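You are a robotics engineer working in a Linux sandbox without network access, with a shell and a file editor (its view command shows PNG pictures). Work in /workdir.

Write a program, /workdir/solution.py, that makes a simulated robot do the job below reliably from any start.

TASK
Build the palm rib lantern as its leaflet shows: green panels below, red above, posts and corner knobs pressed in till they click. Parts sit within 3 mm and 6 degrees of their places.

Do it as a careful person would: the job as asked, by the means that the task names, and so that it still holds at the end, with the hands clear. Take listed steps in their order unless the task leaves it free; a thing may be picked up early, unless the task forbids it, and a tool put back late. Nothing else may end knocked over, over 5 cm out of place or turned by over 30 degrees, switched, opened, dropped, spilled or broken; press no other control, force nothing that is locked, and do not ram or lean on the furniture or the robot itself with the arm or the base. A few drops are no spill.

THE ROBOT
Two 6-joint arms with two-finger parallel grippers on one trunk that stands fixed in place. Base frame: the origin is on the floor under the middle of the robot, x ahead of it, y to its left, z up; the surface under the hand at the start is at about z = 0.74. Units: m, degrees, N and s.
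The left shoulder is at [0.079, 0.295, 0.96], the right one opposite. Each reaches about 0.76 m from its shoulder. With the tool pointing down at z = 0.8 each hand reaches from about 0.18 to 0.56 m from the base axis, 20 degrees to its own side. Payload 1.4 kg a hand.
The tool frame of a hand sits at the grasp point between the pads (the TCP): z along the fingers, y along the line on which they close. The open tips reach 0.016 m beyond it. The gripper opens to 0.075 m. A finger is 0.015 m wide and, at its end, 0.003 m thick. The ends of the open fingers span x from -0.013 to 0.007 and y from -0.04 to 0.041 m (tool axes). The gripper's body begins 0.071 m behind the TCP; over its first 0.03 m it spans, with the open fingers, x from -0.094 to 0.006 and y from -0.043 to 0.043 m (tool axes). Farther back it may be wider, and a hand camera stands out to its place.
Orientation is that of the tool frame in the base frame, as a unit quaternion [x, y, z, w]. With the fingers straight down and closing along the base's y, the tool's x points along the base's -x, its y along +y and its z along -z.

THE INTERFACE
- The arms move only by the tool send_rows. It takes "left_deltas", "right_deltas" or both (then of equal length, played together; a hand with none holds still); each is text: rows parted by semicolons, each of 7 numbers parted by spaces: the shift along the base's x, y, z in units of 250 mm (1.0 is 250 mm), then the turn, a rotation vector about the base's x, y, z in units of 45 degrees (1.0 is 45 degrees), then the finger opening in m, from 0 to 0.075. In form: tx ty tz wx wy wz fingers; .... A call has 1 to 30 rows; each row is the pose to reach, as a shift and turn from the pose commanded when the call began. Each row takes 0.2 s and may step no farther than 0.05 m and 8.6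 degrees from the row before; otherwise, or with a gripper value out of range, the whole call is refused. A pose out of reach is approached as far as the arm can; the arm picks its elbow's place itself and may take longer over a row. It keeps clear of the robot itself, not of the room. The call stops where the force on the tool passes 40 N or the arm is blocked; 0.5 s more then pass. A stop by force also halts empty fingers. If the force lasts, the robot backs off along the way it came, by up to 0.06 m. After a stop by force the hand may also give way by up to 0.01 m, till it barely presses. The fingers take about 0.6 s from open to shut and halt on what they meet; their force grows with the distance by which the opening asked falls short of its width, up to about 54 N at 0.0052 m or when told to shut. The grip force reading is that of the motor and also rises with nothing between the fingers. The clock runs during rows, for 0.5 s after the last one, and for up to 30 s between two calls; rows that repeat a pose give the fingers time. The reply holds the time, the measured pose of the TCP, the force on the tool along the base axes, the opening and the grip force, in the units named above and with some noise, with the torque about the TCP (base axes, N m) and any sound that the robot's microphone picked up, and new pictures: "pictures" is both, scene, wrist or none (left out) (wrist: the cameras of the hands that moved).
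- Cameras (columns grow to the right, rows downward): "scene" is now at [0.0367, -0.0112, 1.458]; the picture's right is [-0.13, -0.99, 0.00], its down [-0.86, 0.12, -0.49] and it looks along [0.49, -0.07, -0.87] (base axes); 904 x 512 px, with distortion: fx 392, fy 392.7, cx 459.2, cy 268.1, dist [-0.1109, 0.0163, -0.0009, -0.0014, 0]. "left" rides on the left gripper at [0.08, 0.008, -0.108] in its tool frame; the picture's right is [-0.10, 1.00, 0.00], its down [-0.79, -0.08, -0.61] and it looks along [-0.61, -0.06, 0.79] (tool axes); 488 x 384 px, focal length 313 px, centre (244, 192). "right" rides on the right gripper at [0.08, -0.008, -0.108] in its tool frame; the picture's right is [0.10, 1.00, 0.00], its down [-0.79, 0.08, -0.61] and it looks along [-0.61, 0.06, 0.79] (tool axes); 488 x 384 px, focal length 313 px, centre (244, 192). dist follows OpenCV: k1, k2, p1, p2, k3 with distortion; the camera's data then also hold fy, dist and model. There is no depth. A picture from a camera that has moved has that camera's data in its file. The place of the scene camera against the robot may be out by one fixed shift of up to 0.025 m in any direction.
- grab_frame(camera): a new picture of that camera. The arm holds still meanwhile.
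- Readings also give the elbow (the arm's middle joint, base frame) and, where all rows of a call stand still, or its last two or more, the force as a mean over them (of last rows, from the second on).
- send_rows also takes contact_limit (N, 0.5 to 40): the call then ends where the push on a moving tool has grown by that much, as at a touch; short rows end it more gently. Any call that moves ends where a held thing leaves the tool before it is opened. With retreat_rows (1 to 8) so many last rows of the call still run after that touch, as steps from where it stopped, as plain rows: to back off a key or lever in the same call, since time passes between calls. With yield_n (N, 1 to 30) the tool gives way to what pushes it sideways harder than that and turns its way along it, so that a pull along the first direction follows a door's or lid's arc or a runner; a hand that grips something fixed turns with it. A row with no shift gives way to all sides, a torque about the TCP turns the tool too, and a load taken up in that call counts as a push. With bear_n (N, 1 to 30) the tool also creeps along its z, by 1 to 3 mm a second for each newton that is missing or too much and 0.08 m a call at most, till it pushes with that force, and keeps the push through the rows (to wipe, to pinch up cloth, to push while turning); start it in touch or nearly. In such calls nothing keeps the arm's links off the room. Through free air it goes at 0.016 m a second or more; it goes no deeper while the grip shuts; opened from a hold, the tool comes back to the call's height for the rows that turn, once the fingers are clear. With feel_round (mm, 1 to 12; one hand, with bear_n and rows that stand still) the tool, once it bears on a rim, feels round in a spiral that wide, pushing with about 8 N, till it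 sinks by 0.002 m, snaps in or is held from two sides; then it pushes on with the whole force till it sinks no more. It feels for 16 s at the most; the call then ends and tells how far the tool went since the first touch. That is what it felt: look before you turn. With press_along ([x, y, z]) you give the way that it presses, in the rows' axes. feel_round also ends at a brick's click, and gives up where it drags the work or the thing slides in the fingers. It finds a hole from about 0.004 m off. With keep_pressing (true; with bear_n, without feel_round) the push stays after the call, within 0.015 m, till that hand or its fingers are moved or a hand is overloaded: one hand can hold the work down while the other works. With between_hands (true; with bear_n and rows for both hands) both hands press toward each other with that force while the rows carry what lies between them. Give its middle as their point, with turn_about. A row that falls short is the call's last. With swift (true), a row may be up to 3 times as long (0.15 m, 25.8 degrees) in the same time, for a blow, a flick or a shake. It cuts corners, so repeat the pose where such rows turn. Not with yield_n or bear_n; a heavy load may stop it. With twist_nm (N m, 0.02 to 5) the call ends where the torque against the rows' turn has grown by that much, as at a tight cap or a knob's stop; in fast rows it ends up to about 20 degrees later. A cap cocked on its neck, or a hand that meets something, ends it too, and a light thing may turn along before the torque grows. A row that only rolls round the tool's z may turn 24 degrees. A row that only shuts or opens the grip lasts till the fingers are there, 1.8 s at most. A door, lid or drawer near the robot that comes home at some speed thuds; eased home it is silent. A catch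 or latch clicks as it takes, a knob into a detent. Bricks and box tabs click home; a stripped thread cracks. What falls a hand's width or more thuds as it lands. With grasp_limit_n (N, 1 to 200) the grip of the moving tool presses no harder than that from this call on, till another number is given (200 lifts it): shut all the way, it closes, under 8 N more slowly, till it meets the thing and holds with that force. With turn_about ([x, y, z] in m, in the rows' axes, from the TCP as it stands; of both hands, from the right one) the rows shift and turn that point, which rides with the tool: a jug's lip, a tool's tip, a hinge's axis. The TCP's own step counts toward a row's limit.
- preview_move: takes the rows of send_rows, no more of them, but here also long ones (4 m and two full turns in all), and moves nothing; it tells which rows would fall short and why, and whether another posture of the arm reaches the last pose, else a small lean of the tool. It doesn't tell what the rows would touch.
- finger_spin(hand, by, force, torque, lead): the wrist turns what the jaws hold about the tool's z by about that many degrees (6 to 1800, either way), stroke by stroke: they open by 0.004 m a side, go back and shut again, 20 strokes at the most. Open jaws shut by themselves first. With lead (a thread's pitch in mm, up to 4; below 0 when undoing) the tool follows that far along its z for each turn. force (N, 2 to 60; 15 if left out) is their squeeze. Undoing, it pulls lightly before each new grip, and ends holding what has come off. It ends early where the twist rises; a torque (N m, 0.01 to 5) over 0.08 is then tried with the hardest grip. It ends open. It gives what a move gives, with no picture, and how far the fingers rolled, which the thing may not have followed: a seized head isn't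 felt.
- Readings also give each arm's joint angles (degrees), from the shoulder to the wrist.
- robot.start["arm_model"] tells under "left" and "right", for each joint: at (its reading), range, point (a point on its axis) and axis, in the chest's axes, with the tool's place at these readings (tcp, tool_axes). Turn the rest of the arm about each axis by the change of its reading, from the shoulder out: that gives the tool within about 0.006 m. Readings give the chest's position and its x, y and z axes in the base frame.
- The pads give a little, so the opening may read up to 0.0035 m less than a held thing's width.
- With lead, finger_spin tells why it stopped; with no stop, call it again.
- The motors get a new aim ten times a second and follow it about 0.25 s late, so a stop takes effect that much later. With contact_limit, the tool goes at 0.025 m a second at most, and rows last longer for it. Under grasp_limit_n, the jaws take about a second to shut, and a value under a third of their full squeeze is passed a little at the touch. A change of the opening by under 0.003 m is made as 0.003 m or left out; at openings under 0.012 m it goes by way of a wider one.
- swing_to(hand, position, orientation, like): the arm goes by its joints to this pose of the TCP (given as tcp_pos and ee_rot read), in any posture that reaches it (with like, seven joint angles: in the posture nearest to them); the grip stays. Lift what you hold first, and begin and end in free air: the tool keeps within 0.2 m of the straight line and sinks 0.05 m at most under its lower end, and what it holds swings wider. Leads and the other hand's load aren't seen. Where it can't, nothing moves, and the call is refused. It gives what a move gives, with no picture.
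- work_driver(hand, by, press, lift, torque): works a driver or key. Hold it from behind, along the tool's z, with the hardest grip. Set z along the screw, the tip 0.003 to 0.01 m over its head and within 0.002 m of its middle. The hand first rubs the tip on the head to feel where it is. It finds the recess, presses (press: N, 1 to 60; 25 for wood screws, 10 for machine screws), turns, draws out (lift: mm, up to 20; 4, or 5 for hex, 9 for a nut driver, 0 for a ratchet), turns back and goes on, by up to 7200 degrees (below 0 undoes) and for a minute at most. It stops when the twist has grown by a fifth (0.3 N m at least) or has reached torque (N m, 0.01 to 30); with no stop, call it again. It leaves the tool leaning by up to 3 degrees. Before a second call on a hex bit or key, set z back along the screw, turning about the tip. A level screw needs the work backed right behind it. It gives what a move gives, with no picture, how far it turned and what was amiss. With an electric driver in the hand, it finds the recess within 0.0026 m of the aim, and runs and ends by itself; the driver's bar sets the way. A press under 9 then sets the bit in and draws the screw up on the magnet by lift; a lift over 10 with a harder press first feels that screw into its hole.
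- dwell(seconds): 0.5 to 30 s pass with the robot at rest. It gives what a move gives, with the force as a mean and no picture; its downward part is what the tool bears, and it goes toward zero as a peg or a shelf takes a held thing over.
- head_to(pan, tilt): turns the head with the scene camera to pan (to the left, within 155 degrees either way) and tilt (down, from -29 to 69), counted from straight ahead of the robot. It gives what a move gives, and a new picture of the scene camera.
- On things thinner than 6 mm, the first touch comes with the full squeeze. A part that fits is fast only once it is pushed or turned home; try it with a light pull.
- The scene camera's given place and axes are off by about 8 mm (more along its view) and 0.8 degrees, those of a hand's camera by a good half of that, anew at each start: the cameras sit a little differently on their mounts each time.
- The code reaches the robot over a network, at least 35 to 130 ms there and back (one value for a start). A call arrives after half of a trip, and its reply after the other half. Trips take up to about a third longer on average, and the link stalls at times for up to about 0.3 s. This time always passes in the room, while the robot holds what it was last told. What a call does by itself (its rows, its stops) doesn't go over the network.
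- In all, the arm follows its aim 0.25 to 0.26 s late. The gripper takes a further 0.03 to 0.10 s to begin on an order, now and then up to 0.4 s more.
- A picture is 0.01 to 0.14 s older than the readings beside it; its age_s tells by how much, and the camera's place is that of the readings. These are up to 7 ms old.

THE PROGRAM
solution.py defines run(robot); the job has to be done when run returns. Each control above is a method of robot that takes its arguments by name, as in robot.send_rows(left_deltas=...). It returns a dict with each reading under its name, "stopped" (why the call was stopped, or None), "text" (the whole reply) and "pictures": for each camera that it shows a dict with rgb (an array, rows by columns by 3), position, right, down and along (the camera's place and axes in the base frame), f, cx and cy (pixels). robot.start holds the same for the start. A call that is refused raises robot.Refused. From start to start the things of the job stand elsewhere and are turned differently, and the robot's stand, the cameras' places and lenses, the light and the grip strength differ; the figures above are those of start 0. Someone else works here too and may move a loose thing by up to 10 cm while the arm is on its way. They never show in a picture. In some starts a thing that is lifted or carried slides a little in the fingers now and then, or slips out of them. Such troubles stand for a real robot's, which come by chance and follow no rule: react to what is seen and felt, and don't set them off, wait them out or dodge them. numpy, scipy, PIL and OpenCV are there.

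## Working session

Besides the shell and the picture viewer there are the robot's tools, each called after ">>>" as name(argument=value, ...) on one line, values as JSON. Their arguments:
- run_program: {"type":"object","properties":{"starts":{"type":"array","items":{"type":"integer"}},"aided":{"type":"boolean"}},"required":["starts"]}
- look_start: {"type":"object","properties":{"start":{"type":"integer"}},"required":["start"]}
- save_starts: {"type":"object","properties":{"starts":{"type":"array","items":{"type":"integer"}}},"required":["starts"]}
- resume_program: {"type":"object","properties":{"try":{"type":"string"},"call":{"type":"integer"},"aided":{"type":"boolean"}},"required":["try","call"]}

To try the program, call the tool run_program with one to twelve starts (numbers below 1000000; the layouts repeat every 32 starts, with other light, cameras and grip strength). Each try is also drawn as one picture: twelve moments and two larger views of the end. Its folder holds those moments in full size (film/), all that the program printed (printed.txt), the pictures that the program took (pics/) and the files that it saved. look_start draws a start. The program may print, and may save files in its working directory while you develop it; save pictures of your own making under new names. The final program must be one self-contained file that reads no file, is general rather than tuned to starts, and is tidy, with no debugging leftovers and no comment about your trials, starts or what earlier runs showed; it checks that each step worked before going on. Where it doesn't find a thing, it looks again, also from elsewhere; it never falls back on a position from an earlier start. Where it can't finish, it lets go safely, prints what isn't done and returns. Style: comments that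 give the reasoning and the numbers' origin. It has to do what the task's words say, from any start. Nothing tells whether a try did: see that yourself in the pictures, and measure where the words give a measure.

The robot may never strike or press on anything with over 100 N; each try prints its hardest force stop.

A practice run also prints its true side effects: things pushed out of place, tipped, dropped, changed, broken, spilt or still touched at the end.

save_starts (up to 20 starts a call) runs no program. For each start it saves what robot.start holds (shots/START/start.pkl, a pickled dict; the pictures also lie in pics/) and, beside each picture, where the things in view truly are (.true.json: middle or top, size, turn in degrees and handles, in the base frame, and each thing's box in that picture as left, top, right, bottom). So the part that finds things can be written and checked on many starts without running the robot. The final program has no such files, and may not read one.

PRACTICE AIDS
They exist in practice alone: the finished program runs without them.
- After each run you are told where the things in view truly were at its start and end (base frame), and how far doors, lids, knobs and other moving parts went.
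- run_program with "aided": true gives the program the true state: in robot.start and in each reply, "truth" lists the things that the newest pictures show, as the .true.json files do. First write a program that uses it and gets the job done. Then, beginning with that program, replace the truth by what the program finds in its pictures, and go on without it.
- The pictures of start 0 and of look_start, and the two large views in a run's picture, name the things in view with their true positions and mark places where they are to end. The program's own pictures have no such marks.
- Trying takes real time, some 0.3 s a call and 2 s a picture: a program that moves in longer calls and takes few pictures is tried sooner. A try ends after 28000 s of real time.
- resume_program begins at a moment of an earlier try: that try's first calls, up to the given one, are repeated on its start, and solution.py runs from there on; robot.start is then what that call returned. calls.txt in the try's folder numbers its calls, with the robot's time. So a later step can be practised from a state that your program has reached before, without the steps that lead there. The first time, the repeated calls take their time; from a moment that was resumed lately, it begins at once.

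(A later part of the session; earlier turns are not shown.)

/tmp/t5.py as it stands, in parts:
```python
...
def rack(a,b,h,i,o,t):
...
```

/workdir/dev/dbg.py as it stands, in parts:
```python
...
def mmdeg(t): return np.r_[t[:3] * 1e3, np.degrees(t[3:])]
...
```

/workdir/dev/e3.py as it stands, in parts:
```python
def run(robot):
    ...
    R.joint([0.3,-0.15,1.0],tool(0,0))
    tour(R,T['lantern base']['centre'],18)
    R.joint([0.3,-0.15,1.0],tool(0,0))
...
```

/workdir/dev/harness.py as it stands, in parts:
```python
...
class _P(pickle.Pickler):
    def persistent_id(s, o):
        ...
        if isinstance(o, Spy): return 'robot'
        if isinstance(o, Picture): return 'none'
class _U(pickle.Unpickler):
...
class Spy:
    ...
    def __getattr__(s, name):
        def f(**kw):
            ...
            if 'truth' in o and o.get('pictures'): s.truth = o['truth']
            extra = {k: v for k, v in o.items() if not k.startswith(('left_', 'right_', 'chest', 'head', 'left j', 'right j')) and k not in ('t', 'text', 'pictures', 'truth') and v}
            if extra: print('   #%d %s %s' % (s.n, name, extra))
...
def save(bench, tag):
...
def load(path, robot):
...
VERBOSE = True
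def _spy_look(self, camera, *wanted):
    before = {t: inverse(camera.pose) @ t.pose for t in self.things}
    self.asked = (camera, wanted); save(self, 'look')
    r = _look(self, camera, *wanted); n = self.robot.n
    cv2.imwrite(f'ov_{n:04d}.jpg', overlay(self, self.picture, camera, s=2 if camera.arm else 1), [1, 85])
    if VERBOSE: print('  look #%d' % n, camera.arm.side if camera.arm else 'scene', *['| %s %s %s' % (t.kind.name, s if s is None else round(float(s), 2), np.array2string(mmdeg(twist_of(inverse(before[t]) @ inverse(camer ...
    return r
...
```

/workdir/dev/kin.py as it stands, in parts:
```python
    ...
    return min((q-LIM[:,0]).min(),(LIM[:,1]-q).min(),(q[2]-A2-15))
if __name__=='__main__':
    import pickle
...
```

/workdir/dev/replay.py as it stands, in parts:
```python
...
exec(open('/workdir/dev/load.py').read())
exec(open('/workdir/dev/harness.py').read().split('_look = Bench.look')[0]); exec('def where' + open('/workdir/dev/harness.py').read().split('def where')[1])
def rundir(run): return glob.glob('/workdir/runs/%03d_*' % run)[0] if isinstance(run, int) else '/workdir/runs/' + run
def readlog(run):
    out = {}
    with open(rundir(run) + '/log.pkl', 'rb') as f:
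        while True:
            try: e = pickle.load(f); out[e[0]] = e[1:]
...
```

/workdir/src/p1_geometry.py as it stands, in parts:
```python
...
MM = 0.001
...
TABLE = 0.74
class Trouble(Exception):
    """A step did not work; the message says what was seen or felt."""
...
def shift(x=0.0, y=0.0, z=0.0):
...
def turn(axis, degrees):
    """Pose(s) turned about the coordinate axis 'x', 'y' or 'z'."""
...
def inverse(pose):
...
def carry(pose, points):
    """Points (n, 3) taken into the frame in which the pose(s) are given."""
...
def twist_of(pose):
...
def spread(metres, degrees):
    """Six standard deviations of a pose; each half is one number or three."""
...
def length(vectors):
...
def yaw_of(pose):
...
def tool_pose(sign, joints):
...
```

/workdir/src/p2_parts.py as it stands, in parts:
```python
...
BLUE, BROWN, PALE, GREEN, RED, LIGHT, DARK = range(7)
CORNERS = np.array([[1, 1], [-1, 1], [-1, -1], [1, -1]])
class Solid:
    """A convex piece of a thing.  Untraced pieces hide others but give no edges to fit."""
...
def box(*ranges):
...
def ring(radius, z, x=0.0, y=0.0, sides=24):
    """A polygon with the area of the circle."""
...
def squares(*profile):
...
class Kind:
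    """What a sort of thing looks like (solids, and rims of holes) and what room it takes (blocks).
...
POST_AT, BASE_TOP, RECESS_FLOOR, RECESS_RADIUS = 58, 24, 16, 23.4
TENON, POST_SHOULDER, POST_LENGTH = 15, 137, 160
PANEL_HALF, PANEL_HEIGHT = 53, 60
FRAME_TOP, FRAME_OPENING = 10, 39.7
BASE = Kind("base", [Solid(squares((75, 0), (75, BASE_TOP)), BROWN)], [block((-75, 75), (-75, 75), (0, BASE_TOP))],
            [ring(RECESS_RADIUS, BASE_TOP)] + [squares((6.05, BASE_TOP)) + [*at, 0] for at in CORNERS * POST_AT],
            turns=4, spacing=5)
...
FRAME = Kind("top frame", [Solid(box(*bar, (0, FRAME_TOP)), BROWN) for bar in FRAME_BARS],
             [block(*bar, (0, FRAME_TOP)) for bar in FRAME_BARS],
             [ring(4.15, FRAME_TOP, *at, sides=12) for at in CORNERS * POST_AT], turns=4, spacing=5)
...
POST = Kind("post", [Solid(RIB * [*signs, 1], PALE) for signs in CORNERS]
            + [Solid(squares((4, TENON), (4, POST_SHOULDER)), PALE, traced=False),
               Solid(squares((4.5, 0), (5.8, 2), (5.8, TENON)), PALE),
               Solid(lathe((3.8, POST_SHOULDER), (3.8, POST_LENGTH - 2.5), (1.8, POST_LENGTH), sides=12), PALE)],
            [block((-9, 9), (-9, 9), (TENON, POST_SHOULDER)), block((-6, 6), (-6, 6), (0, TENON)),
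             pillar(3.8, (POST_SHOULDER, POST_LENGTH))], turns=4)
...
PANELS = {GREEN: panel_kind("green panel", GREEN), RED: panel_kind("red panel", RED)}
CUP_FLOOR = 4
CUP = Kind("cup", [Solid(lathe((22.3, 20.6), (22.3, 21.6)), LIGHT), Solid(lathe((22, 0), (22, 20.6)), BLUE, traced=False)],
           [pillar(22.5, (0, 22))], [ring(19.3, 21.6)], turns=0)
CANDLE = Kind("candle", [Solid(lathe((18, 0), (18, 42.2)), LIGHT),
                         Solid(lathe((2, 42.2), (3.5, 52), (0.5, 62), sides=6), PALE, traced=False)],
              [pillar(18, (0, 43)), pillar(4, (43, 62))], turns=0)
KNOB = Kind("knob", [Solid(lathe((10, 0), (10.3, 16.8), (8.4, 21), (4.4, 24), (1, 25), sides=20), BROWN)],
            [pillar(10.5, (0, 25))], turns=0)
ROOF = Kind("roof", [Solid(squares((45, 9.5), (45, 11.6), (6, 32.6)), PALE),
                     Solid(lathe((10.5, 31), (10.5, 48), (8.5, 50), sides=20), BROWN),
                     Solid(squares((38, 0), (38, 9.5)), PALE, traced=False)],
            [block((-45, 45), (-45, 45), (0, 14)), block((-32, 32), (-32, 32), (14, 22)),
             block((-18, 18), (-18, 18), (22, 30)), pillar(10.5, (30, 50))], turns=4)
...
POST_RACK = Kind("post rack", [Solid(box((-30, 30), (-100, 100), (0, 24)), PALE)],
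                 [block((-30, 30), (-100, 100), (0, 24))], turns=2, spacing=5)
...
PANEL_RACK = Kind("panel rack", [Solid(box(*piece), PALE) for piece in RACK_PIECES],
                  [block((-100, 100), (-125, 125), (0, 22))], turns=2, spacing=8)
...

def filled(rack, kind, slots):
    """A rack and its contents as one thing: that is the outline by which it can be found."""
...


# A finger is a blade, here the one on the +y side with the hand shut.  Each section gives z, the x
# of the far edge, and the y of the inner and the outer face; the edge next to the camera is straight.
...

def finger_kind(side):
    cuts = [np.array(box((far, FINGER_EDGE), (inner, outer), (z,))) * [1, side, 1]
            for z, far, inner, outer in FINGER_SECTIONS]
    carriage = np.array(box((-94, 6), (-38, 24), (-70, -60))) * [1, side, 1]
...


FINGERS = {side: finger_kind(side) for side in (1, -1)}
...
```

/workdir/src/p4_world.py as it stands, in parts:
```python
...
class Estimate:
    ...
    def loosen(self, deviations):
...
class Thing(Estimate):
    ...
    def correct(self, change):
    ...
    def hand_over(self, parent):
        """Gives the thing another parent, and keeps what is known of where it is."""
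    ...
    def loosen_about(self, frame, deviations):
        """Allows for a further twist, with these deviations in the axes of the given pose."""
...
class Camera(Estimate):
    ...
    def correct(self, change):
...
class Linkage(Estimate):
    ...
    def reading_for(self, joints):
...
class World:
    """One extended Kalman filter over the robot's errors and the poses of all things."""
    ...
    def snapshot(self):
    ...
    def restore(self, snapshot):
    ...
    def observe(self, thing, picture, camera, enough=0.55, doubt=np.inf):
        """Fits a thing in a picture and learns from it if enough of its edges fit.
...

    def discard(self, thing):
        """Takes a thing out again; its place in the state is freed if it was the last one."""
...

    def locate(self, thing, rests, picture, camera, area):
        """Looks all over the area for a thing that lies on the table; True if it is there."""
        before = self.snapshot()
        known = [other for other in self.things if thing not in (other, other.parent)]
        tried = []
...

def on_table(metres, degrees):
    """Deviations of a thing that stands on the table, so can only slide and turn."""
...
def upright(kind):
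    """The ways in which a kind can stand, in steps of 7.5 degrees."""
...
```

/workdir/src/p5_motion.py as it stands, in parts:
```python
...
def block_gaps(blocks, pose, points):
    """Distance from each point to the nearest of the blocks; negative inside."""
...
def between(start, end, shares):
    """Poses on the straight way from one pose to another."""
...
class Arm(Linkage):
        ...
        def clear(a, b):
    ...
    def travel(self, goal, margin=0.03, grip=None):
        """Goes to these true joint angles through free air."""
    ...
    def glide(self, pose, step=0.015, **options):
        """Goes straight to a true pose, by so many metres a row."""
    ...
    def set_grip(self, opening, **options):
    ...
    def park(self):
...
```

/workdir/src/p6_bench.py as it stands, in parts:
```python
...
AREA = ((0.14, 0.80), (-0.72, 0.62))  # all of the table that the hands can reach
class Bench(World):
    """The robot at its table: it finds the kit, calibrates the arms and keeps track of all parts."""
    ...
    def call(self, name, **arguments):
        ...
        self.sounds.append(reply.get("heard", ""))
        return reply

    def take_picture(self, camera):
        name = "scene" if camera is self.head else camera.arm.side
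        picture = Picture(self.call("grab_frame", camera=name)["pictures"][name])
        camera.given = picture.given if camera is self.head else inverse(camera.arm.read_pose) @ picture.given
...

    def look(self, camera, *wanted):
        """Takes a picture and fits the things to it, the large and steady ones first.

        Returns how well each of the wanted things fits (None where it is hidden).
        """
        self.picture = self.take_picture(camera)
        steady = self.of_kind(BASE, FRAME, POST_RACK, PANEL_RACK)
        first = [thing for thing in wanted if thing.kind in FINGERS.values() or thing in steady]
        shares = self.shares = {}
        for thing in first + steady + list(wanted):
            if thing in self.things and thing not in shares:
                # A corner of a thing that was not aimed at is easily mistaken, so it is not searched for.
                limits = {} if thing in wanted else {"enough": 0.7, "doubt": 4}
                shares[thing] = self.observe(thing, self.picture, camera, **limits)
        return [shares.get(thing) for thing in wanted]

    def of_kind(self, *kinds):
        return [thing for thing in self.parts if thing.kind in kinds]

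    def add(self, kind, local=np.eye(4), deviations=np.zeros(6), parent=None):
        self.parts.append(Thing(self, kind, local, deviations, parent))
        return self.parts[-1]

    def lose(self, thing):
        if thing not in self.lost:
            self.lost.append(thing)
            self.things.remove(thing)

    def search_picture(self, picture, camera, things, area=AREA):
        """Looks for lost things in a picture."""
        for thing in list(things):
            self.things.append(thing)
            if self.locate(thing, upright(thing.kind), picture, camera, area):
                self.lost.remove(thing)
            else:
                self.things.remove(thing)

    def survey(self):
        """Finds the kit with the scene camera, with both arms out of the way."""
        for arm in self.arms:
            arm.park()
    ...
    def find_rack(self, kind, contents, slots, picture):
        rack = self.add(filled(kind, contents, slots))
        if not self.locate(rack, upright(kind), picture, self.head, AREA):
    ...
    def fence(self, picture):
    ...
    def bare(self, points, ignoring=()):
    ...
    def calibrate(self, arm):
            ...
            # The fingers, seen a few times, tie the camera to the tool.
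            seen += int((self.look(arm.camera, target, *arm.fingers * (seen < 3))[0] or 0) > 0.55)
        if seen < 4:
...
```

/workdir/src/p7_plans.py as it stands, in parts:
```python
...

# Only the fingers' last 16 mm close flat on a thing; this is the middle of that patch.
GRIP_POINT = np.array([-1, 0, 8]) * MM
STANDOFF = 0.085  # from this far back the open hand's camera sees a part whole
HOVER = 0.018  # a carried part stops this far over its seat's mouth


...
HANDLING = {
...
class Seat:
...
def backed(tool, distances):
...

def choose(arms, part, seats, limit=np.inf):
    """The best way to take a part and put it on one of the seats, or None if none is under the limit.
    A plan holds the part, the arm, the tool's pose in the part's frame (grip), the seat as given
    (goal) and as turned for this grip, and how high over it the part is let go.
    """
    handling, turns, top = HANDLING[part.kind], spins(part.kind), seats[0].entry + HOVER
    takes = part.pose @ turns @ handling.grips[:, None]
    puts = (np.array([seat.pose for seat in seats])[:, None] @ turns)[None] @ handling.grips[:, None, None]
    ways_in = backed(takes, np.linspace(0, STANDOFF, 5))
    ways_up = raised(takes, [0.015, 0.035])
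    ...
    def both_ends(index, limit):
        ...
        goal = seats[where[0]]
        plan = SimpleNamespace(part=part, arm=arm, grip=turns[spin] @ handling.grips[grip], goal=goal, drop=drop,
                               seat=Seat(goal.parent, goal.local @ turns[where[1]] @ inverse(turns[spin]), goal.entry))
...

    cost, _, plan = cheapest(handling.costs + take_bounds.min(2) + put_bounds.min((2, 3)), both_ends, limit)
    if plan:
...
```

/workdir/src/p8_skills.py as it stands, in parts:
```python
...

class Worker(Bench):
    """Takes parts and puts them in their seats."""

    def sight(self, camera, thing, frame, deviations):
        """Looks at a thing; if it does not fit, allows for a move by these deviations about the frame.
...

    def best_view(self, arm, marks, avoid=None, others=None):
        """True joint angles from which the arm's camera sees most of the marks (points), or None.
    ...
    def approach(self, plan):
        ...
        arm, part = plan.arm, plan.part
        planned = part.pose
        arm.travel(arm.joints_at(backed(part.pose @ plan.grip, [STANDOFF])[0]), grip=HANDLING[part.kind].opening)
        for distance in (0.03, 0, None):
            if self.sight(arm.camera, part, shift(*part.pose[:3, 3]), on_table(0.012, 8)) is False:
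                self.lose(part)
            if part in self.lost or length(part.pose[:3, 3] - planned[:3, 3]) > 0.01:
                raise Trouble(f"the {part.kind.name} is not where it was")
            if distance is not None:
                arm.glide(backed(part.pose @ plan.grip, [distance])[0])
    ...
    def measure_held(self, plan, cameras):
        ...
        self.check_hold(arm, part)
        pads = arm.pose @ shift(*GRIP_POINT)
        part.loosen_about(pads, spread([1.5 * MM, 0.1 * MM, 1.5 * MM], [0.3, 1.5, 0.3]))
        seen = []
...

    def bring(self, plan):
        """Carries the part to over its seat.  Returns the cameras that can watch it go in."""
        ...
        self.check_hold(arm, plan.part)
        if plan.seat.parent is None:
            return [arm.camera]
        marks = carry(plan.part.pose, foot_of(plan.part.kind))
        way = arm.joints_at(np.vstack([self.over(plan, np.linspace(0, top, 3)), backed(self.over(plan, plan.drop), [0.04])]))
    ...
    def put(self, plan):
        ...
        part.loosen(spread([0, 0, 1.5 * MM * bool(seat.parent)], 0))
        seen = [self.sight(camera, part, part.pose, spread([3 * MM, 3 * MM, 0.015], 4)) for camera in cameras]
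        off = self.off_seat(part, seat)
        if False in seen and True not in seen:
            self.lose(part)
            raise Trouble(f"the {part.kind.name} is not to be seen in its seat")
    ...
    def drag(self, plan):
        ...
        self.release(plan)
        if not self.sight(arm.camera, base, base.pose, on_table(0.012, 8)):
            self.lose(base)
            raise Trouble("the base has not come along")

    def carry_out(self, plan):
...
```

```bash
cd /workdir; python3 - <<'EOF'
s=open('src/p2_parts.py').read()
old=s[s.index("def filled("):s.index("# A finger is a blade")]
new='''def filled(holder, contents):
    """A rack or the base with its contents (kinds and poses) as one thing, to be found by that outline."""
    pieces = [Solid(carry(pose, solid.corners) / MM, solid.colour, solid.traced)
              for kind, pose in contents for solid in kind.solids]
    return Kind(holder.name, holder.solids + pieces, holder.blocks, turns=holder.turns, spacing=8) if pieces else holder


'''
s=s.replace(old,new)
open('src/p2_parts.py','w').write(s)

s=open('src/p6_bench.py').read()
old=s[s.index("    def look(self"):s.index("    def of_kind")]
new='''    def look(self, camera, *wanted):
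        """Takes a picture and fits the things to it, the large and steady ones first.

        Returns for each of the wanted things whether it is there, or None where it is hidden.
        """
        self.picture = self.take_picture(camera)
        steady = self.of_kind(BASE, FRAME, POST_RACK, PANEL_RACK)
        first = [thing for thing in wanted if thing.kind in FINGERS.values() or thing in steady]
        there = {}
        for thing in first + steady + list(wanted):
            if thing in self.things and thing not in there:
                if thing in wanted:
                    there[thing] = self.recognise(thing, camera)
                elif not isinstance(thing.parent, Arm):
                    # A corner of a thing that was not aimed at is easily mistaken, so it is not searched for.
                    there[thing] = self.observe(thing, self.picture, camera, enough=0.8, doubt=4)
        return [there.get(thing) for thing in wanted]

    def recognise(self, thing, camera):
        """Fits a thing in the last picture, and if it fits badly, tries whether it has shifted."""
        before = self.snapshot()
        share = self.observe(thing, self.picture, camera)
        if share is not None and share < 0.8 and thing in self.parts:
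            unmoved = self.snapshot()
            self.restore(before)
            if isinstance(thing.parent, Arm):
                thing.loosen_about(thing.parent.pose @ shift(*GRIP_POINT), spread([6 * MM, 0.5 * MM, 6 * MM], [3, 10, 3]))
            elif thing.parent is None:
                thing.loosen_about(shift(*thing.pose[:3, 3]), on_table(0.012, 8))
            else:
                thing.loosen(spread([3 * MM, 3 * MM, 0.012], 4))
            shifted = self.observe(thing, self.picture, camera) or 0
            if shifted > max(share + 0.1, 0.65):
                return True
            self.restore(unmoved)
        return None if share is None else bool(share >= 0.55)

'''
s=s.replace(old,new)
old=s[s.index("    def lose(self"):s.index("    def survey(self")]
new='''    def lose(self, thing):
        if thing not in self.lost:
            self.lost.append(thing)
            self.things.remove(thing)

    def search_picture(self, picture, camera, things, area=AREA):
        """Looks for lost things on the table, turned as nearly as can be as they were."""
        for thing in list(things):
            kind, contents = thing.kind, [part for part in self.things if part.parent is thing]
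            others = self.things = [other for other in self.things if other not in contents] + [thing]
            thing.kind = filled(kind, [(part.kind, part.local) for part in contents])
            found = self.locate(thing, turn("z", yaw_of(thing.pose)) @ upright(kind), picture, camera, area)
            thing.kind, self.things = kind, others[:None if found else -1] + contents
            if found:
                self.lost.remove(thing)

'''
s=s.replace(old,new)
s=s.replace("rack = self.add(filled(kind, contents, slots))","rack = self.add(filled(kind, [(contents, slot) for slot in slots]))")
s=s.replace("seen += int((self.look(arm.camera, target, *arm.fingers * (seen < 3))[0] or 0) > 0.55)",
"""seen += bool(self.look(arm.camera, target, *arm.fingers * (seen < 3))[0])
            if seen >= 3:
                self.search_picture(self.picture, arm.camera, self.lost)""")
open('src/p6_bench.py','w').write(s)

s=open('src/p7_plans.py').read()
s=s.replace('''# Only the fingers' last 16 mm close flat on a thing; this is the middle of that patch.
GRIP_POINT = np.array([-1, 0, 8]) * MM
''','')
open('src/p7_plans.py','w').write(s)
s=open('src/p2_parts.py').read()
s=s.replace('''

def finger_kind''','''# Only the fingers' last 16 mm close flat on a thing; this is the middle of that patch.
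GRIP_POINT = np.array([-1, 0, 8]) * MM


def finger_kind''')
open('src/p2_parts.py','w').write(s)

s=open('src/p4_world.py').read()
old=s[s.index("    def discard(self"):s.index("    def locate(self")]
s=s.replace(old,'')
s=s.replace("known = [other for other in self.things if thing not in (other, other.parent)]","known = [other for other in self.things if other is not thing]")
open('src/p4_world.py','w').write(s)

s=open('src/p8_skills.py').read()
old=s[s.index("    def sight(self"):s.index("    def best_view")]
new='''    def expect(self, camera, *things):
        """Looks at things and gives up the first that is missing; a holder comes before its contents."""
        things = [thing for thing in things if thing]
        for thing, there in zip(things, self.look(camera, *things)):
            if there is False:
                self.lose(thing)
                raise Trouble(f"the {thing.kind.name} is not where it was")

'''
s=s.replace(old,new)
s=s.replace('''        planned = part.pose
''','''        planned, lying = part.pose, part.parent or part
        lying.loosen_about(shift(*lying.pose[:3, 3]), on_table(1 * MM, 0.3))
''')
s=s.replace('''            if self.sight(arm.camera, part, shift(*part.pose[:3, 3]), on_table(0.012, 8)) is False:
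                self.lose(part)
            if part in self.lost or length(part.pose[:3, 3] - planned[:3, 3]) > 0.01:
                raise Trouble(f"the {part.kind.name} is not where it was")
''','''            self.expect(arm.camera, part.parent, part)
            if length(part.pose[:3, 3] - planned[:3, 3]) > 0.012:
                raise Trouble(f"the {part.kind.name} has been moved")
''')
old=s[s.index("        pads = arm.pose @ shift(*GRIP_POINT)\n        part.loosen_about(pads"):s.index("    def bring(self")]
new='''        part.loosen_about(arm.pose @ shift(*GRIP_POINT), spread([1.5 * MM, 0.1 * MM, 1.5 * MM], [0.3, 1.5, 0.3]))
        if parent:
            parent.loosen(on_table(0.3 * MM, 0.2))
        seen = [self.look(camera, part, parent or part) for camera in cameras]
        if parent and missing([there for _, there in seen]):
            self.lose(parent)
            raise Trouble(f"the {parent.kind.name} is not where it was")
        if missing([there for there, _ in seen]):
            raise Trouble(f"the {part.kind.name} has shifted in the hand")

'''
s=s.replace(old,new)
s=s.replace('''class Worker(Bench):''','''def missing(sightings):
    """Whether a camera that should have seen a thing did not, and no other did."""
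    return False in sightings and True not in sightings


class Worker(Bench):''')
s=s.replace('''        seen = [self.sight(camera, part, part.pose, spread([3 * MM, 3 * MM, 0.015], 4)) for camera in cameras]
        off = self.off_seat(part, seat)
        if False in seen and True not in seen:
''','''        seen = [self.look(camera, part, seat.parent or part)[0] for camera in cameras]
        off = self.off_seat(part, seat)
        if missing(seen):
''')
s=s.replace('''        if not self.sight(arm.camera, base, base.pose, on_table(0.012, 8)):
            self.lose(base)
            raise Trouble("the base has not come along")
''','''        self.expect(arm.camera, base)
''')
s=s.replace("        if plan.seat.parent is None:\n            return [arm.camera]\n        marks","        if plan.seat.parent is None:\n            return [arm.camera]\n        marks")
open('src/p8_skills.py','w').write(s)

s=open('dev/harness.py').read()
old=s[s.index("    if VERBOSE: print('  look"):s.index("    return r\nBench.look")]
new='''    if VERBOSE: print('  look #%d' % n, camera.arm.side if camera.arm else 'scene', *['| %s %s %s' % (t.kind.name, _sh.get(t), np.array2string(mmdeg(twist_of(inverse(before[t]) @ inverse(camera.pose) @ t.pose)), precision=1) if s else '') for t, s in dict(zip(wanted, r)).items() if t in before and t.kind.name != 'finger'])
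'''
s=s.replace(old,new)
s=s.replace("_look = Bench.look\n","""_look = Bench.look
_obs = World.observe; _sh = {}
def _spy_obs(self, thing, *a, **k):
    r = _obs(self, thing, *a, **k); _sh.setdefault(thing, []).append(r if r is None else round(float(r), 2)); return r
World.observe = _spy_obs
""")
s=s.replace("    self.asked = (camera, wanted); save(self, 'look')\n","    self.asked = (camera, wanted); save(self, 'look'); _sh.clear()\n")
s=s.replace("if isinstance(o, Picture): return 'none'","if isinstance(o, Picture): return 'none'")
s=s.replace("k not in ('t', 'text', 'pictures', 'truth')","k not in ('t', 'text', 'pictures', 'truth', 'stops so far') and not k.startswith('stopped in')")
open('dev/harness.py','w').write(s)
EOF
cat > src/p9_job.py <<'EOF'


# ------------------------------------------------------------------------------------- the job

def leaflet_steps(base):
    """The leaflet's steps after the base: each kind of part with its seats."""
    corners = shift(*(CORNERS * POST_AT * MM).T)
    walls = turn("z", [0, 90, 180, 270]) @ shift(y=POST_AT * MM)
    middle = [np.eye(4)]
    foot = BASE_TOP - TENON
    shoulder, peg = foot + POST_SHOULDER, foot + POST_LENGTH
    deck = shoulder + FRAME_TOP
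    # Kind, places, height of its underside when home, and height at which it first meets something.
    steps = [(CUP, middle, RECESS_FLOOR, BASE_TOP), (CANDLE, middle, RECESS_FLOOR + CUP_FLOOR, RECESS_FLOOR + 22),
             (POST, corners, foot, BASE_TOP), (PANELS[GREEN], walls, BASE_TOP, peg),
             (PANELS[RED], walls, BASE_TOP + PANEL_HEIGHT, peg), (FRAME, middle, shoulder, peg),
             (KNOB, corners, deck, peg), (ROOF, middle, deck - ROOF_PLUG, deck)]
    return [(kind, [Seat(base, shift(z=home * MM) @ place, (first - home) * MM) for place in places])
            for kind, places, home, first in steps]


class Job(Worker):
    """Makes room, slides the base to where both hands reach all over it, and follows the leaflet."""

    def __init__(self, robot):
        super().__init__(robot)
        self.base, self.fitted = None, {}  # fitted: the part in each seat that is done

    def loose(self):
        return [part for part in self.parts if part.parent is None and part not in self.lost]

    def overlook(self):
        """Clears the scene camera's view, and finds again what is not where it was."""
        for arm in self.arms:
            if not arm.held:
                arm.park()
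        self.overview = self.take_picture(self.head)
        for part in self.loose():
            # Nothing is learnt from this coarse view, whose errors would be the same each time.
            share = self.observe(part, self.overview, self.head, enough=2)
            if share is not None and share < 0.5:
                self.lose(part)
        self.search_picture(self.overview, self.head, self.lost)
        if not self.lost and not any(arm.held for arm in self.arms):
            self.fence(self.overview)

    def hunt(self, part):
        """Searches with the hands' cameras, first where the scene camera cannot see."""
        places = np.array(box(np.arange(0.2, 0.8, 0.08), np.arange(-0.6, 0.5, 0.08), [TABLE]))
        patches = places[:, None] + np.array(box(*[np.linspace(-0.04, 0.04, 5)] * 2, [0.01]))
        hidden = ~self.bare(patches) & (self.wall_gaps(patches.reshape(-1, 3)) > 0).reshape(len(places), -1)
        nearness = length(places - part.pose[:3, 3]) if part.pose[2, 3] else length(places - self.base.pose[:3, 3]) / 3
        for index in np.argsort(nearness / 0.1 - 2 * np.minimum(hidden.mean(1), 0.5))[:16]:
            arm = self.arms[int(places[index, 1] < 0)]
            arm = arm.other if arm.held else arm
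            if not arm.other.held:
                arm.other.park()
            view = self.best_view(arm, patches[index, ::2])
            if view is not None:
                arm.travel(view, grip=0.075)
                self.look(arm.camera)
                self.search_picture(self.picture, arm.camera, self.lost, places[index, :2, None] + [-0.16, 0.16])
            if part not in self.lost:
                return
        raise Trouble(f"the {part.kind.name} is nowhere to be seen")

    def wall_gaps(self, points):
        blocks = self.wall.kind.blocks
        return block_gaps(blocks, self.wall.pose, points) if len(blocks) else np.full(len(points), np.inf)

    # ---- making room

    def crowding(self, spot, part, pose):
        """Whether a part at this pose is in the way of the base's slide to the spot, or of the hands there."""
        cloud = carry(pose, part.kind.cloud) * [1, 1, 0] + (TABLE + 0.01) * Z
        way = between(self.base.pose, spot, np.linspace(0, 1, 12))
        slide = min(block_gaps(BASE.blocks, step, cloud).min() for step in way[1:])
        return slide < 0.012 or (part.kind in HANDLING and block_gaps(BASE.blocks, spot, cloud.mean(0)[None])[0] < 0.05)

    def work_spot(self):
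        """Where the lantern is best built.  The hands reach least far at its top; both reach all of it
        when it stands about 0.34 m out, midway between the shoulders and square to them."""
        quarter = turn("z", 90 * np.round(yaw_of(self.base.pose) / 90))
        places = np.array(box(np.arange(0.31, 0.42, 0.01), np.arange(-0.09, 0.091, 0.015), [TABLE]))
        others = [part for part in self.loose() if part is not self.base]
        racks = self.of_kind(POST_RACK, PANEL_RACK)

        def trouble(index, _):
            spot = shift(*places[index]) @ quarter
            if not self.bare(carry(spot, np.array(box(*[np.linspace(-0.08, 0.08, 7)] * 2, [0]))), self.things).all():
                return np.inf, None
            blockers = [part for part in others if self.crowding(spot, part, part.pose)]
            room = min(block_gaps(rack.kind.blocks, rack.pose, carry(spot, BASE.cloud)).min() for rack in racks)
            if set(blockers) & set(racks):
                return np.inf, None
            return len(blockers) + (max(0.05 - room, 0) / 0.02) ** 2, spot

        spot = cheapest(length((places[:, :2] - [0.34, 0]) / [0.035, 0.04]) ** 2, trouble)[2]
        if spot is None:
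            raise Trouble("there is no room to build the lantern")
        return spot

    def open_places(self, part, spot):
        """Seats on bare table near the part, with room round them and clear of the lantern's spot."""
        places = np.array(box(np.arange(0.22, 0.56, 0.02), np.arange(-0.56, 0.56, 0.02), [TABLE]))
        reach = length(part.kind.cloud[:, :2]).max()
        around = np.vstack([ring(radius, 0, sides=16) for radius in (reach / 2, reach + 0.012)])
        places = places[self.bare(places[:, None] + around, [part]).all(1)]
        others = np.vstack([carry(other.pose, other.kind.cloud[::3]) for other in self.things if other is not part])
        seats = []
        for place in places[np.argsort(length(places - part.pose[:3, 3]))]:
            pose = shift(*place) @ turn("z", yaw_of(part.pose))
            if (all(length(place - seat.pose[:3, 3]) > 0.05 for seat in seats) and len(seats) < 8
                    and length((others - place)[:, :2]).min() > max(reach + 0.025, 0.055)
                    and length(place - spot[:3, 3]) > reach + 0.14 and not self.crowding(spot, part, pose)):
                seats.append(Seat(None, pose))
        return seats

    def plan_aside(self, part, spot):
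        seats = self.open_places(part, spot)
        return choose(self.arms, part, seats) if seats else None

    def next_for_base(self, spot):
        """The next move towards having the base at the spot, or None when it is there."""
        off = twist_of(inverse(spot) @ self.base.pose)
        if length(off[:2]) < 0.015 and abs(np.degrees(off[5])) < 8:
            return None
        blockers = [part for part in self.loose() if part is not self.base and part.kind in HANDLING
                    and self.crowding(spot, part, part.pose)]
        for plan in (self.plan_aside(part, spot) for part in blockers):
            if plan:
                return plan
        if blockers:
            raise Trouble(f"the {blockers[0].kind.name} cannot be put out of the base's way")
        plan = choose(self.arms, self.base, [Seat(None, spot)], turning=False)
        if not plan:
            raise Trouble("the base cannot be reached")
        return plan

    # ---- building

    def next_for(self, kind, seats):
        """The next move towards filling one of the seats, the far ones first."""
        parts = [part for part in self.of_kind(kind) if part not in self.fitted.values() and part not in self.lost]
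        for seat in sorted(seats, key=lambda seat: -seat.pose[0, 3]):
            best = None
            for part in sorted(parts, key=lambda part: length(part.pose[:3, 3] - seat.pose[:3, 3])):
                best = choose(self.arms, part, [seat], best.cost - 0.3 if best else np.inf) or best
            if best:
                return best
        # Where no one grip suits both ends, the part is put down nearer by and taken afresh.
        for part in parts:
            plan = kind not in (POST, *PANELS.values()) and self.plan_aside(part, self.base.pose)
            if plan:
                return plan
        raise Trouble(f"no {kind.name} can be reached")

    def tidy_up(self):
        """After a trouble: sets down what a hand still holds, and opens and draws back the hands."""
        for arm in self.arms:
            if arm.held:
                arm.held.hand_over(None)
                self.lose(arm.held)
                arm.held = None
            arm.set_grip(min(arm.opening + 0.012, 0.075))
            arm.glide(backed(arm.pose, [0.03])[0])

    def persist(self, kind, next_move):
        """Carries out moves till none is left, looking over the table before each one."""
        failures = 0
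        while True:
            try:
                self.overlook()
                spare = [part for part in self.of_kind(kind) if part not in self.fitted.values()]
                for part in self.lost[:]:
                    if part in self.lost and (part.kind in (BASE, POST_RACK, PANEL_RACK) or set(spare) <= set(self.lost) and part in spare):
                        self.hunt(part)
                plan = next_move()
                if plan is None:
                    return
                self.carry_out(plan)
                if plan.goal.parent is self.base:
                    self.fitted[plan.goal] = plan.part
            except Trouble as trouble:
                failures += 1
                print(f"Trouble: {trouble}.")
                self.tidy_up()
                if failures > 5:
                    raise

    def prepare(self):
        self.survey()
        self.base, = self.of_kind(BASE)
        for arm in self.arms[::-1]:
            self.calibrate(arm)
        self.steps = leaflet_steps(self.base)
        self.spot = self.work_spot()

    def build(self):
        self.persist(BASE, lambda: self.next_for_base(self.spot)) if not self.fitted else None
        for kind, seats in self.steps:
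            def next_move():
                free = [seat for seat in seats if seat not in self.fitted]
                return self.next_for(kind, free) if free else None

            if any(seat not in self.fitted for seat in seats):
                self.persist(kind, next_move)


def run(robot):
    job = Job(robot)
    job.prepare()
    job.build()
EOF
python3 - <<'EOF'
s=open('/workdir/src/p2_parts.py').read()
s=s.replace("ROOF = Kind(","ROOF_PLUG = 9.5\nROOF = Kind(").replace("squares((45, 9.5), (45, 11.6)","squares((45, ROOF_PLUG), (45, 11.6)").replace("(38, 9.5))","(38, ROOF_PLUG))")
open('/workdir/src/p2_parts.py','w').write(s)
s=open('/workdir/src/p7_plans.py').read()
s=s.replace("def choose(arms, part, seats, limit=np.inf):","def choose(arms, part, seats, limit=np.inf, turning=True):")
s=s.replace('''    (goal) and as turned for this grip, and how high over it the part is let go.
''','''    (goal) and as turned for this grip, and how high over it the part is let go.  Without turning,
    the part ends on the seat as it is given.
''')
s=s.replace('''    takes = part.pose @ turns @ handling.grips[:, None]
    puts = (np.array([seat.pose for seat in seats])[:, None] @ turns)[None] @ handling.grips[:, None, None]
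''','''    grips, costs = handling.grips, handling.costs
    if not turning:
        grips, costs, turns = np.vstack(turns[:, None] @ grips), np.tile(costs, len(turns)), turns[:1]
    takes = part.pose @ turns @ grips[:, None]
    puts = (np.array([seat.pose for seat in seats])[:, None] @ turns)[None] @ grips[:, None, None]
''')
s=s.replace("grip=turns[spin] @ handling.grips[grip]","grip=turns[spin] @ grips[grip]").replace("cheapest(handling.costs + take_bounds","cheapest(costs + take_bounds")
open('/workdir/src/p7_plans.py','w').write(s)
EOF
cat > dev/dry.py <<'EOF'
# offline dry run of the plans on saved layouts: dry.py n...
exec(open('/workdir/dev/replay.py').read())
def offline(n):
    path='/tmp/lay%d.pkl'%n; o=pickle.load(open(glob.glob('/workdir/runs/00[89]_start%d/log.pkl'%n)[0],'rb'))[-1][4]
    class R: start=pickle.load(open('/workdir/shots/%d/start.pkl'%n,'rb')); Refused=Exception
    b=Job(Spy(R)); b.call=lambda name,**k:{'pictures':{'scene':o['pictures']['scene']}}
    for a in b.arms: a.read=a.reading_for(a.PARKED); a.correct(np.zeros(30)); a.read_pose=a.command=tool_pose(a.sign,a.read)
    b.survey(); b.base,=b.of_kind(BASE)
    tr=[t for t in o['truth'] if t['name']=='lantern base'][0]; d=shift(*(np.array(tr['centre'][:2])-b.base.pose[:2,3]))
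    for t in b.parts:
        if t.parent is None and t not in b.lost: t.local=d@t.local
    b.head.error=inverse(b.head.given)@d@b.head.pose; b.fence(b.overview)
    b.steps=leaflet_steps(b.base); return b
def tell(p): return '%s%s:%.1f/%d%s'%(p.part.kind.name[:3],p.arm.side[0].upper(),p.cost,round(np.degrees(np.arccos(-p.grip[2,2]))),'/d%d'%round(p.drop*1e3) if p.drop else '')+('' if p.goal.parent else '>%d,%d'%tuple(p.goal.pose[:2,3]*1e3))
def fake(b,p):
    p.part.put(p.seat.parent,p.seat.local,np.zeros(6))
    if p.goal.parent: b.fitted[p.goal]=p.part
if __name__=='__main__':
  for n in map(int,sys.argv[1:]):
    b=offline(n); out=[]; t0=time.time()
    try:
        spot=b.work_spot()
        for k in range(8):
            p=b.next_for_base(spot)
            if not p: break
            out.append(tell(p)); fake(b,p)
        for kind,seats in b.steps:
            for k in range(8):
                free=[s for s in seats if s not in b.fitted]
                if not free or not [t for t in b.of_kind(kind) if t not in b.lost and t not in b.fitted.values()]: break
                try: p=b.next_for(kind,free)
                except Trouble as e: out.append('!!%s %s'%(e,[(t.pose[:2,3]*1e3).round().tolist() for t in b.of_kind(kind) if t not in b.lost and t not in b.fitted.values()])); break
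                out.append(tell(p)); fake(b,p)
    except Trouble as e: out.append('!!%s'%e)
    print(n,'%.0fs'%(time.time()-t0),*out,flush=True)
EOF
export OMP_NUM_THREADS=1 OPENBLAS_NUM_THREADS=1; python3 dev/dry.py 0 2 4 6 8 10 14 28 & python3 dev/dry.py 1 3 5 7 9 11 16 29; wait
```

```text
0 15s rooR:0.2/10>479,-540 basL:0.2/10>340,0 cupL:2.3/5 canL:0.5/10 posR:1.0/20 posR:0.9/20 posR:0.9/20 posR:0.3/15 greL:2.1/25/d16 greL:1.9/20/d16 greL:3.1/25/d16 greL:2.4/20/d16 redL:1.3/25 redL:1.2/20 redL:1.6/25 redL:3.0/15 !!no top frame can be reached [[412.0, -385.0]] knoL:2.3/15 knoR:2.1/10 knoL:2.0/10 !!no knob can be reached [[656.0, -141.0]] rooR:0.3/15
1 40s rooR:0.1/15>519,-540 knoL:3.4/0>279,140 basL:0.3/10>340,0 cupL:2.9/35>339,-179 cupR:2.3/5 canL:1.9/25 posR:0.7/15 posR:0.9/20 posR:0.8/15 posR:0.3/15 greL:2.3/25/d16 greL:1.8/20/d16 greL:2.6/25/d16 greL:2.7/20/d16 redL:1.4/25 redL:0.9/20 redL:1.7/25 redL:2.2/20 topR:4.1/0 knoL:4.5/10 knoR:3.9/10 !!no knob can be reached [[601.0, -62.0], [635.0, -202.0]] rooR:0.3/15
2 21s knoR:3.4/0>399,-379 basL:0.7/10>350,0 cupL:2.4/5 canR:1.2/10 posR:1.4/25 posR:0.9/25 posR:1.8/30 posR:2.9/35 greL:2.4/25/d16 greL:1.9/20/d16 greL:4.9/25/d16 !!no green panel can be reached [[582.0, 420.0]] redL:1.9/25 redL:0.9/20 redL:2.0/30 !!no red panel can be reached [[583.0, 292.0]] topR:4.2/0 knoR:5.0/20 knoR:4.0/10 !!no knob can be reached [[676.0, -30.0]] rooR:0.4/15
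3 49s rooR:0.1/10>559,-299 canL:0.0/10>339,220 knoL:3.4/0>339,300 knoL:3.4/0>299,440 basL:0.2/10>350,0 cupL:1.9/30>339,380 cupL:2.3/5 canL:0.5/10 posR:1.2/25 posR:1.8/30 posR:2.8/35 posR:4.3/40 greL:2.3/25/d16 greL:1.8/20/d16 greL:4.2/25/d16 !!no green panel can be reached [[587.0, 470.0]] redL:1.6/25 redL:0.8/20 redL:1.6/30 !!no red panel can be reached [[586.0, 342.0]] topR:4.1/0 knoL:4.0/10 knoL:5.1/20 !!no knob can be reached [[625.0, 37.0], [549.0, -28.0]] rooR:0.4/15
4 49s rooR:0.0/15>399,-540 knoR:3.4/0>299,-159 knoL:3.4/0>299,160 knoL:3.8/10>319,240 basL:0.3/15>350,0 cupL:2.3/5 canL:0.5/10 posR:1.2/25 posR:1.8/30 posR:2.8/35 posR:4.0/35 greL:2.3/25/d16 greL:1.8/20/d16 greL:4.2/25/d16 !!no green panel can be reached [[588.0, 471.0]] redL:1.6/25 redL:0.8/20 redL:1.6/30 !!no red panel can be reached [[587.0, 343.0]] topR:4.1/0 knoL:4.0/10 knoR:4.0/10 knoL:3.5/5 rooR:0.4/15
5 24s rooR:0.0/10>479,-540 basL:0.3/10>340,15 cupL:2.6/0 canR:0.5/10 posR:0.9/15 posR:0.6/15 posR:0.5/15 posR:0.2/15 greL:2.2/25/d16 greL:1.7/20/d16 greL:2.6/25/d16 greL:1.9/20/d16 redR:0.8/30 redL:0.9/20 redL:1.6/25 redL:1.0/20 !!no top frame can be reached [[313.0, -424.0]] knoR:2.7/20 knoR:2.1/10 !!no knob can be reached [[610.0, -12.0], [188.0, -247.0]] rooR:0.4/15
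6 24s rooR:0.2/10>479,-560 canL:0.0/10>299,160 cupR:0.1/10>419,-179 basR:0.5/10>320,-45 cupR:2.3/5 canL:0.5/10 posR:1.0/20 posR:0.8/20 posR:0.6/15 posR:0.3/15 greL:2.0/25/d16 greL:1.7/20/d16 greL:5.1/25/d16 greL:3.6/20/d16 redL:1.1/25 redL:1.5/25 redL:3.2/30 redL:1.0/20 topR:3.3/0 knoL:4.3/10 knoR:3.7/5 !!no knob can be reached [[565.0, -197.0]] rooR:0.3/15
7 14s basR:0.3/10>340,-30 cupR:2.5/10 canR:0.5/10 posR:0.6/15 posR:0.5/15 posR:0.6/15 posR:0.2/15 greL:2.3/25/d16 greL:1.6/20/d16 greL:4.3/25/d16 greL:1.8/20/d16 redR:0.7/25 redL:0.8/20 redL:2.8/30 redL:1.0/20 topR:3.5/0 knoL:4.4/10 knoR:3.8/10 knoR:5.1/20 rooR:0.3/15
8 27s knoL:3.4/0>299,160 basL:0.3/10>350,0 cupL:2.3/5 canL:10.0/55 posR:1.2/25 posR:1.1/25 posR:0.8/20 posR:1.9/30 greL:2.5/25/d16 greL:1.7/20/d16 greL:4.0/25/d16 !!no green panel can be reached [[587.0, 370.0]] redL:1.6/25 redL:0.9/20 redL:2.8/25 !!no red panel can be reached [[587.0, 242.0]] topR:4.1/0 knoL:4.0/10 knoR:4.4/15 knoR:4.2/10 !!no knob can be reached [[655.0, -9.0]] rooR:0.4/15
9 20s rooR:0.1/10>399,-459 basL:0.4/10>310,-15 cupL:2.3/5 canL:0.5/10 posR:1.0/20 posR:0.9/20 posR:0.6/15 posR:0.3/15 greL:2.1/25/d16 greL:1.8/20/d16 greL:3.1/25/d16 greL:2.6/20/d16 redL:1.2/25 redL:1.0/20 redL:1.9/30 redL:1.8/20 topR:3.3/0 knoL:3.9/10 knoR:3.8/5 knoR:3.8/10 rooR:0.2/15
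11 14s rooR:0.1/10>499,-459 basL:0.4/10>340,-30 cupR:2.3/5 canL:0.5/10 posR:0.7/15 posR:0.9/20 posR:0.9/20 posR:0.3/15 greL:2.5/25/d16 greL:1.8/20/d16 greL:3.9/30/d32 greL:2.7/20/d16 redL:1.6/25 redL:1.0/20 redL:2.2/30 redL:2.2/20 topR:3.5/0 knoL:4.1/10 knoR:3.8/10 knoL:5.6/20 rooR:0.2/15
10 31s rooR:0.1/10>379,-439 knoL:3.4/0>260,160 basL:0.2/15>340,30 cupL:2.8/0 canL:0.7/10 posR:1.0/20 posR:0.8/15 posR:0.6/15 posR:0.2/15 greL:1.9/25/d16 greL:1.8/20/d16 greL:2.2/25/d16 greL:1.6/20/d16 redL:1.4/25 redL:1.0/20 redL:1.0/25 redL:0.7/20 topR:4.6/0 knoL:3.9/10 knoL:8.3/0 !!no knob can be reached [[672.0, -3.0]] rooR:0.4/15
16 36s canR:0.0/10>319,-159 knoL:3.4/0>299,440 knoL:3.4/0>299,360 basL:0.2/10>350,0 !!no cup can be reached [[701.0, 265.0]] canR:0.0/10 posR:1.2/25 posR:1.0/25 posR:1.8/30 posR:2.5/30 greL:2.4/25/d16 greL:2.0/20/d16 greL:5.5/25/d16 !!no green panel can be reached [[587.0, 420.0]] redL:1.5/25 redL:1.1/20 redL:2.0/30 !!no red panel can be reached [[586.0, 292.0]] topR:4.1/0 knoL:4.0/10 knoL:5.1/20 !!no knob can be reached [[766.0, -272.0], [660.0, 142.0]] rooL:0.4/15
29 44s basL:0.3/10>360,45 cupL:6.3/5 canL:2.7/5 posR:1.5/25 posR:0.6/15 posR:0.6/15 posR:0.2/10 greL:2.4/25/d16 greL:1.4/20/d16 greL:2.4/20/d16 greL:1.9/20/d16 redL:1.5/25 redL:1.0/20 redL:1.0/25 redL:1.2/15 topR:6.0/0 knoL:4.5/10 knoR:4.4/15 knoL:6.6/5 !!no knob can be reached [[527.0, -88.0]] !!no roof can be reached [[205.0, -90.0]]
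14 91s knoR:3.4/0>479,-379 basR:0.3/10>320,45 !!no cup can be reached [[193.0, 78.0]] canL:4.4/10 posR:0.9/20 posR:0.2/10 posR:1.8/30 posR:1.9/25 greL:2.1/20/d16 greL:1.7/20/d16 greL:2.0/20/d16 !!no green panel can be reached [[439.0, 370.0]] redL:1.3/25 redL:0.9/20 redL:1.2/20 redR:10.4/50/d8 topR:4.5/0 knoL:5.2/20 knoR:4.0/10 knoR:4.3/15 !!no knob can be reached [[447.0, -45.0]] rooR:1.6/25
28 18s rooR:0.1/10>379,-520 cupL:0.1/10>299,440 knoL:3.9/10>399,200 knoL:3.4/0>339,300 !!the knob cannot be put out of the base's way
```

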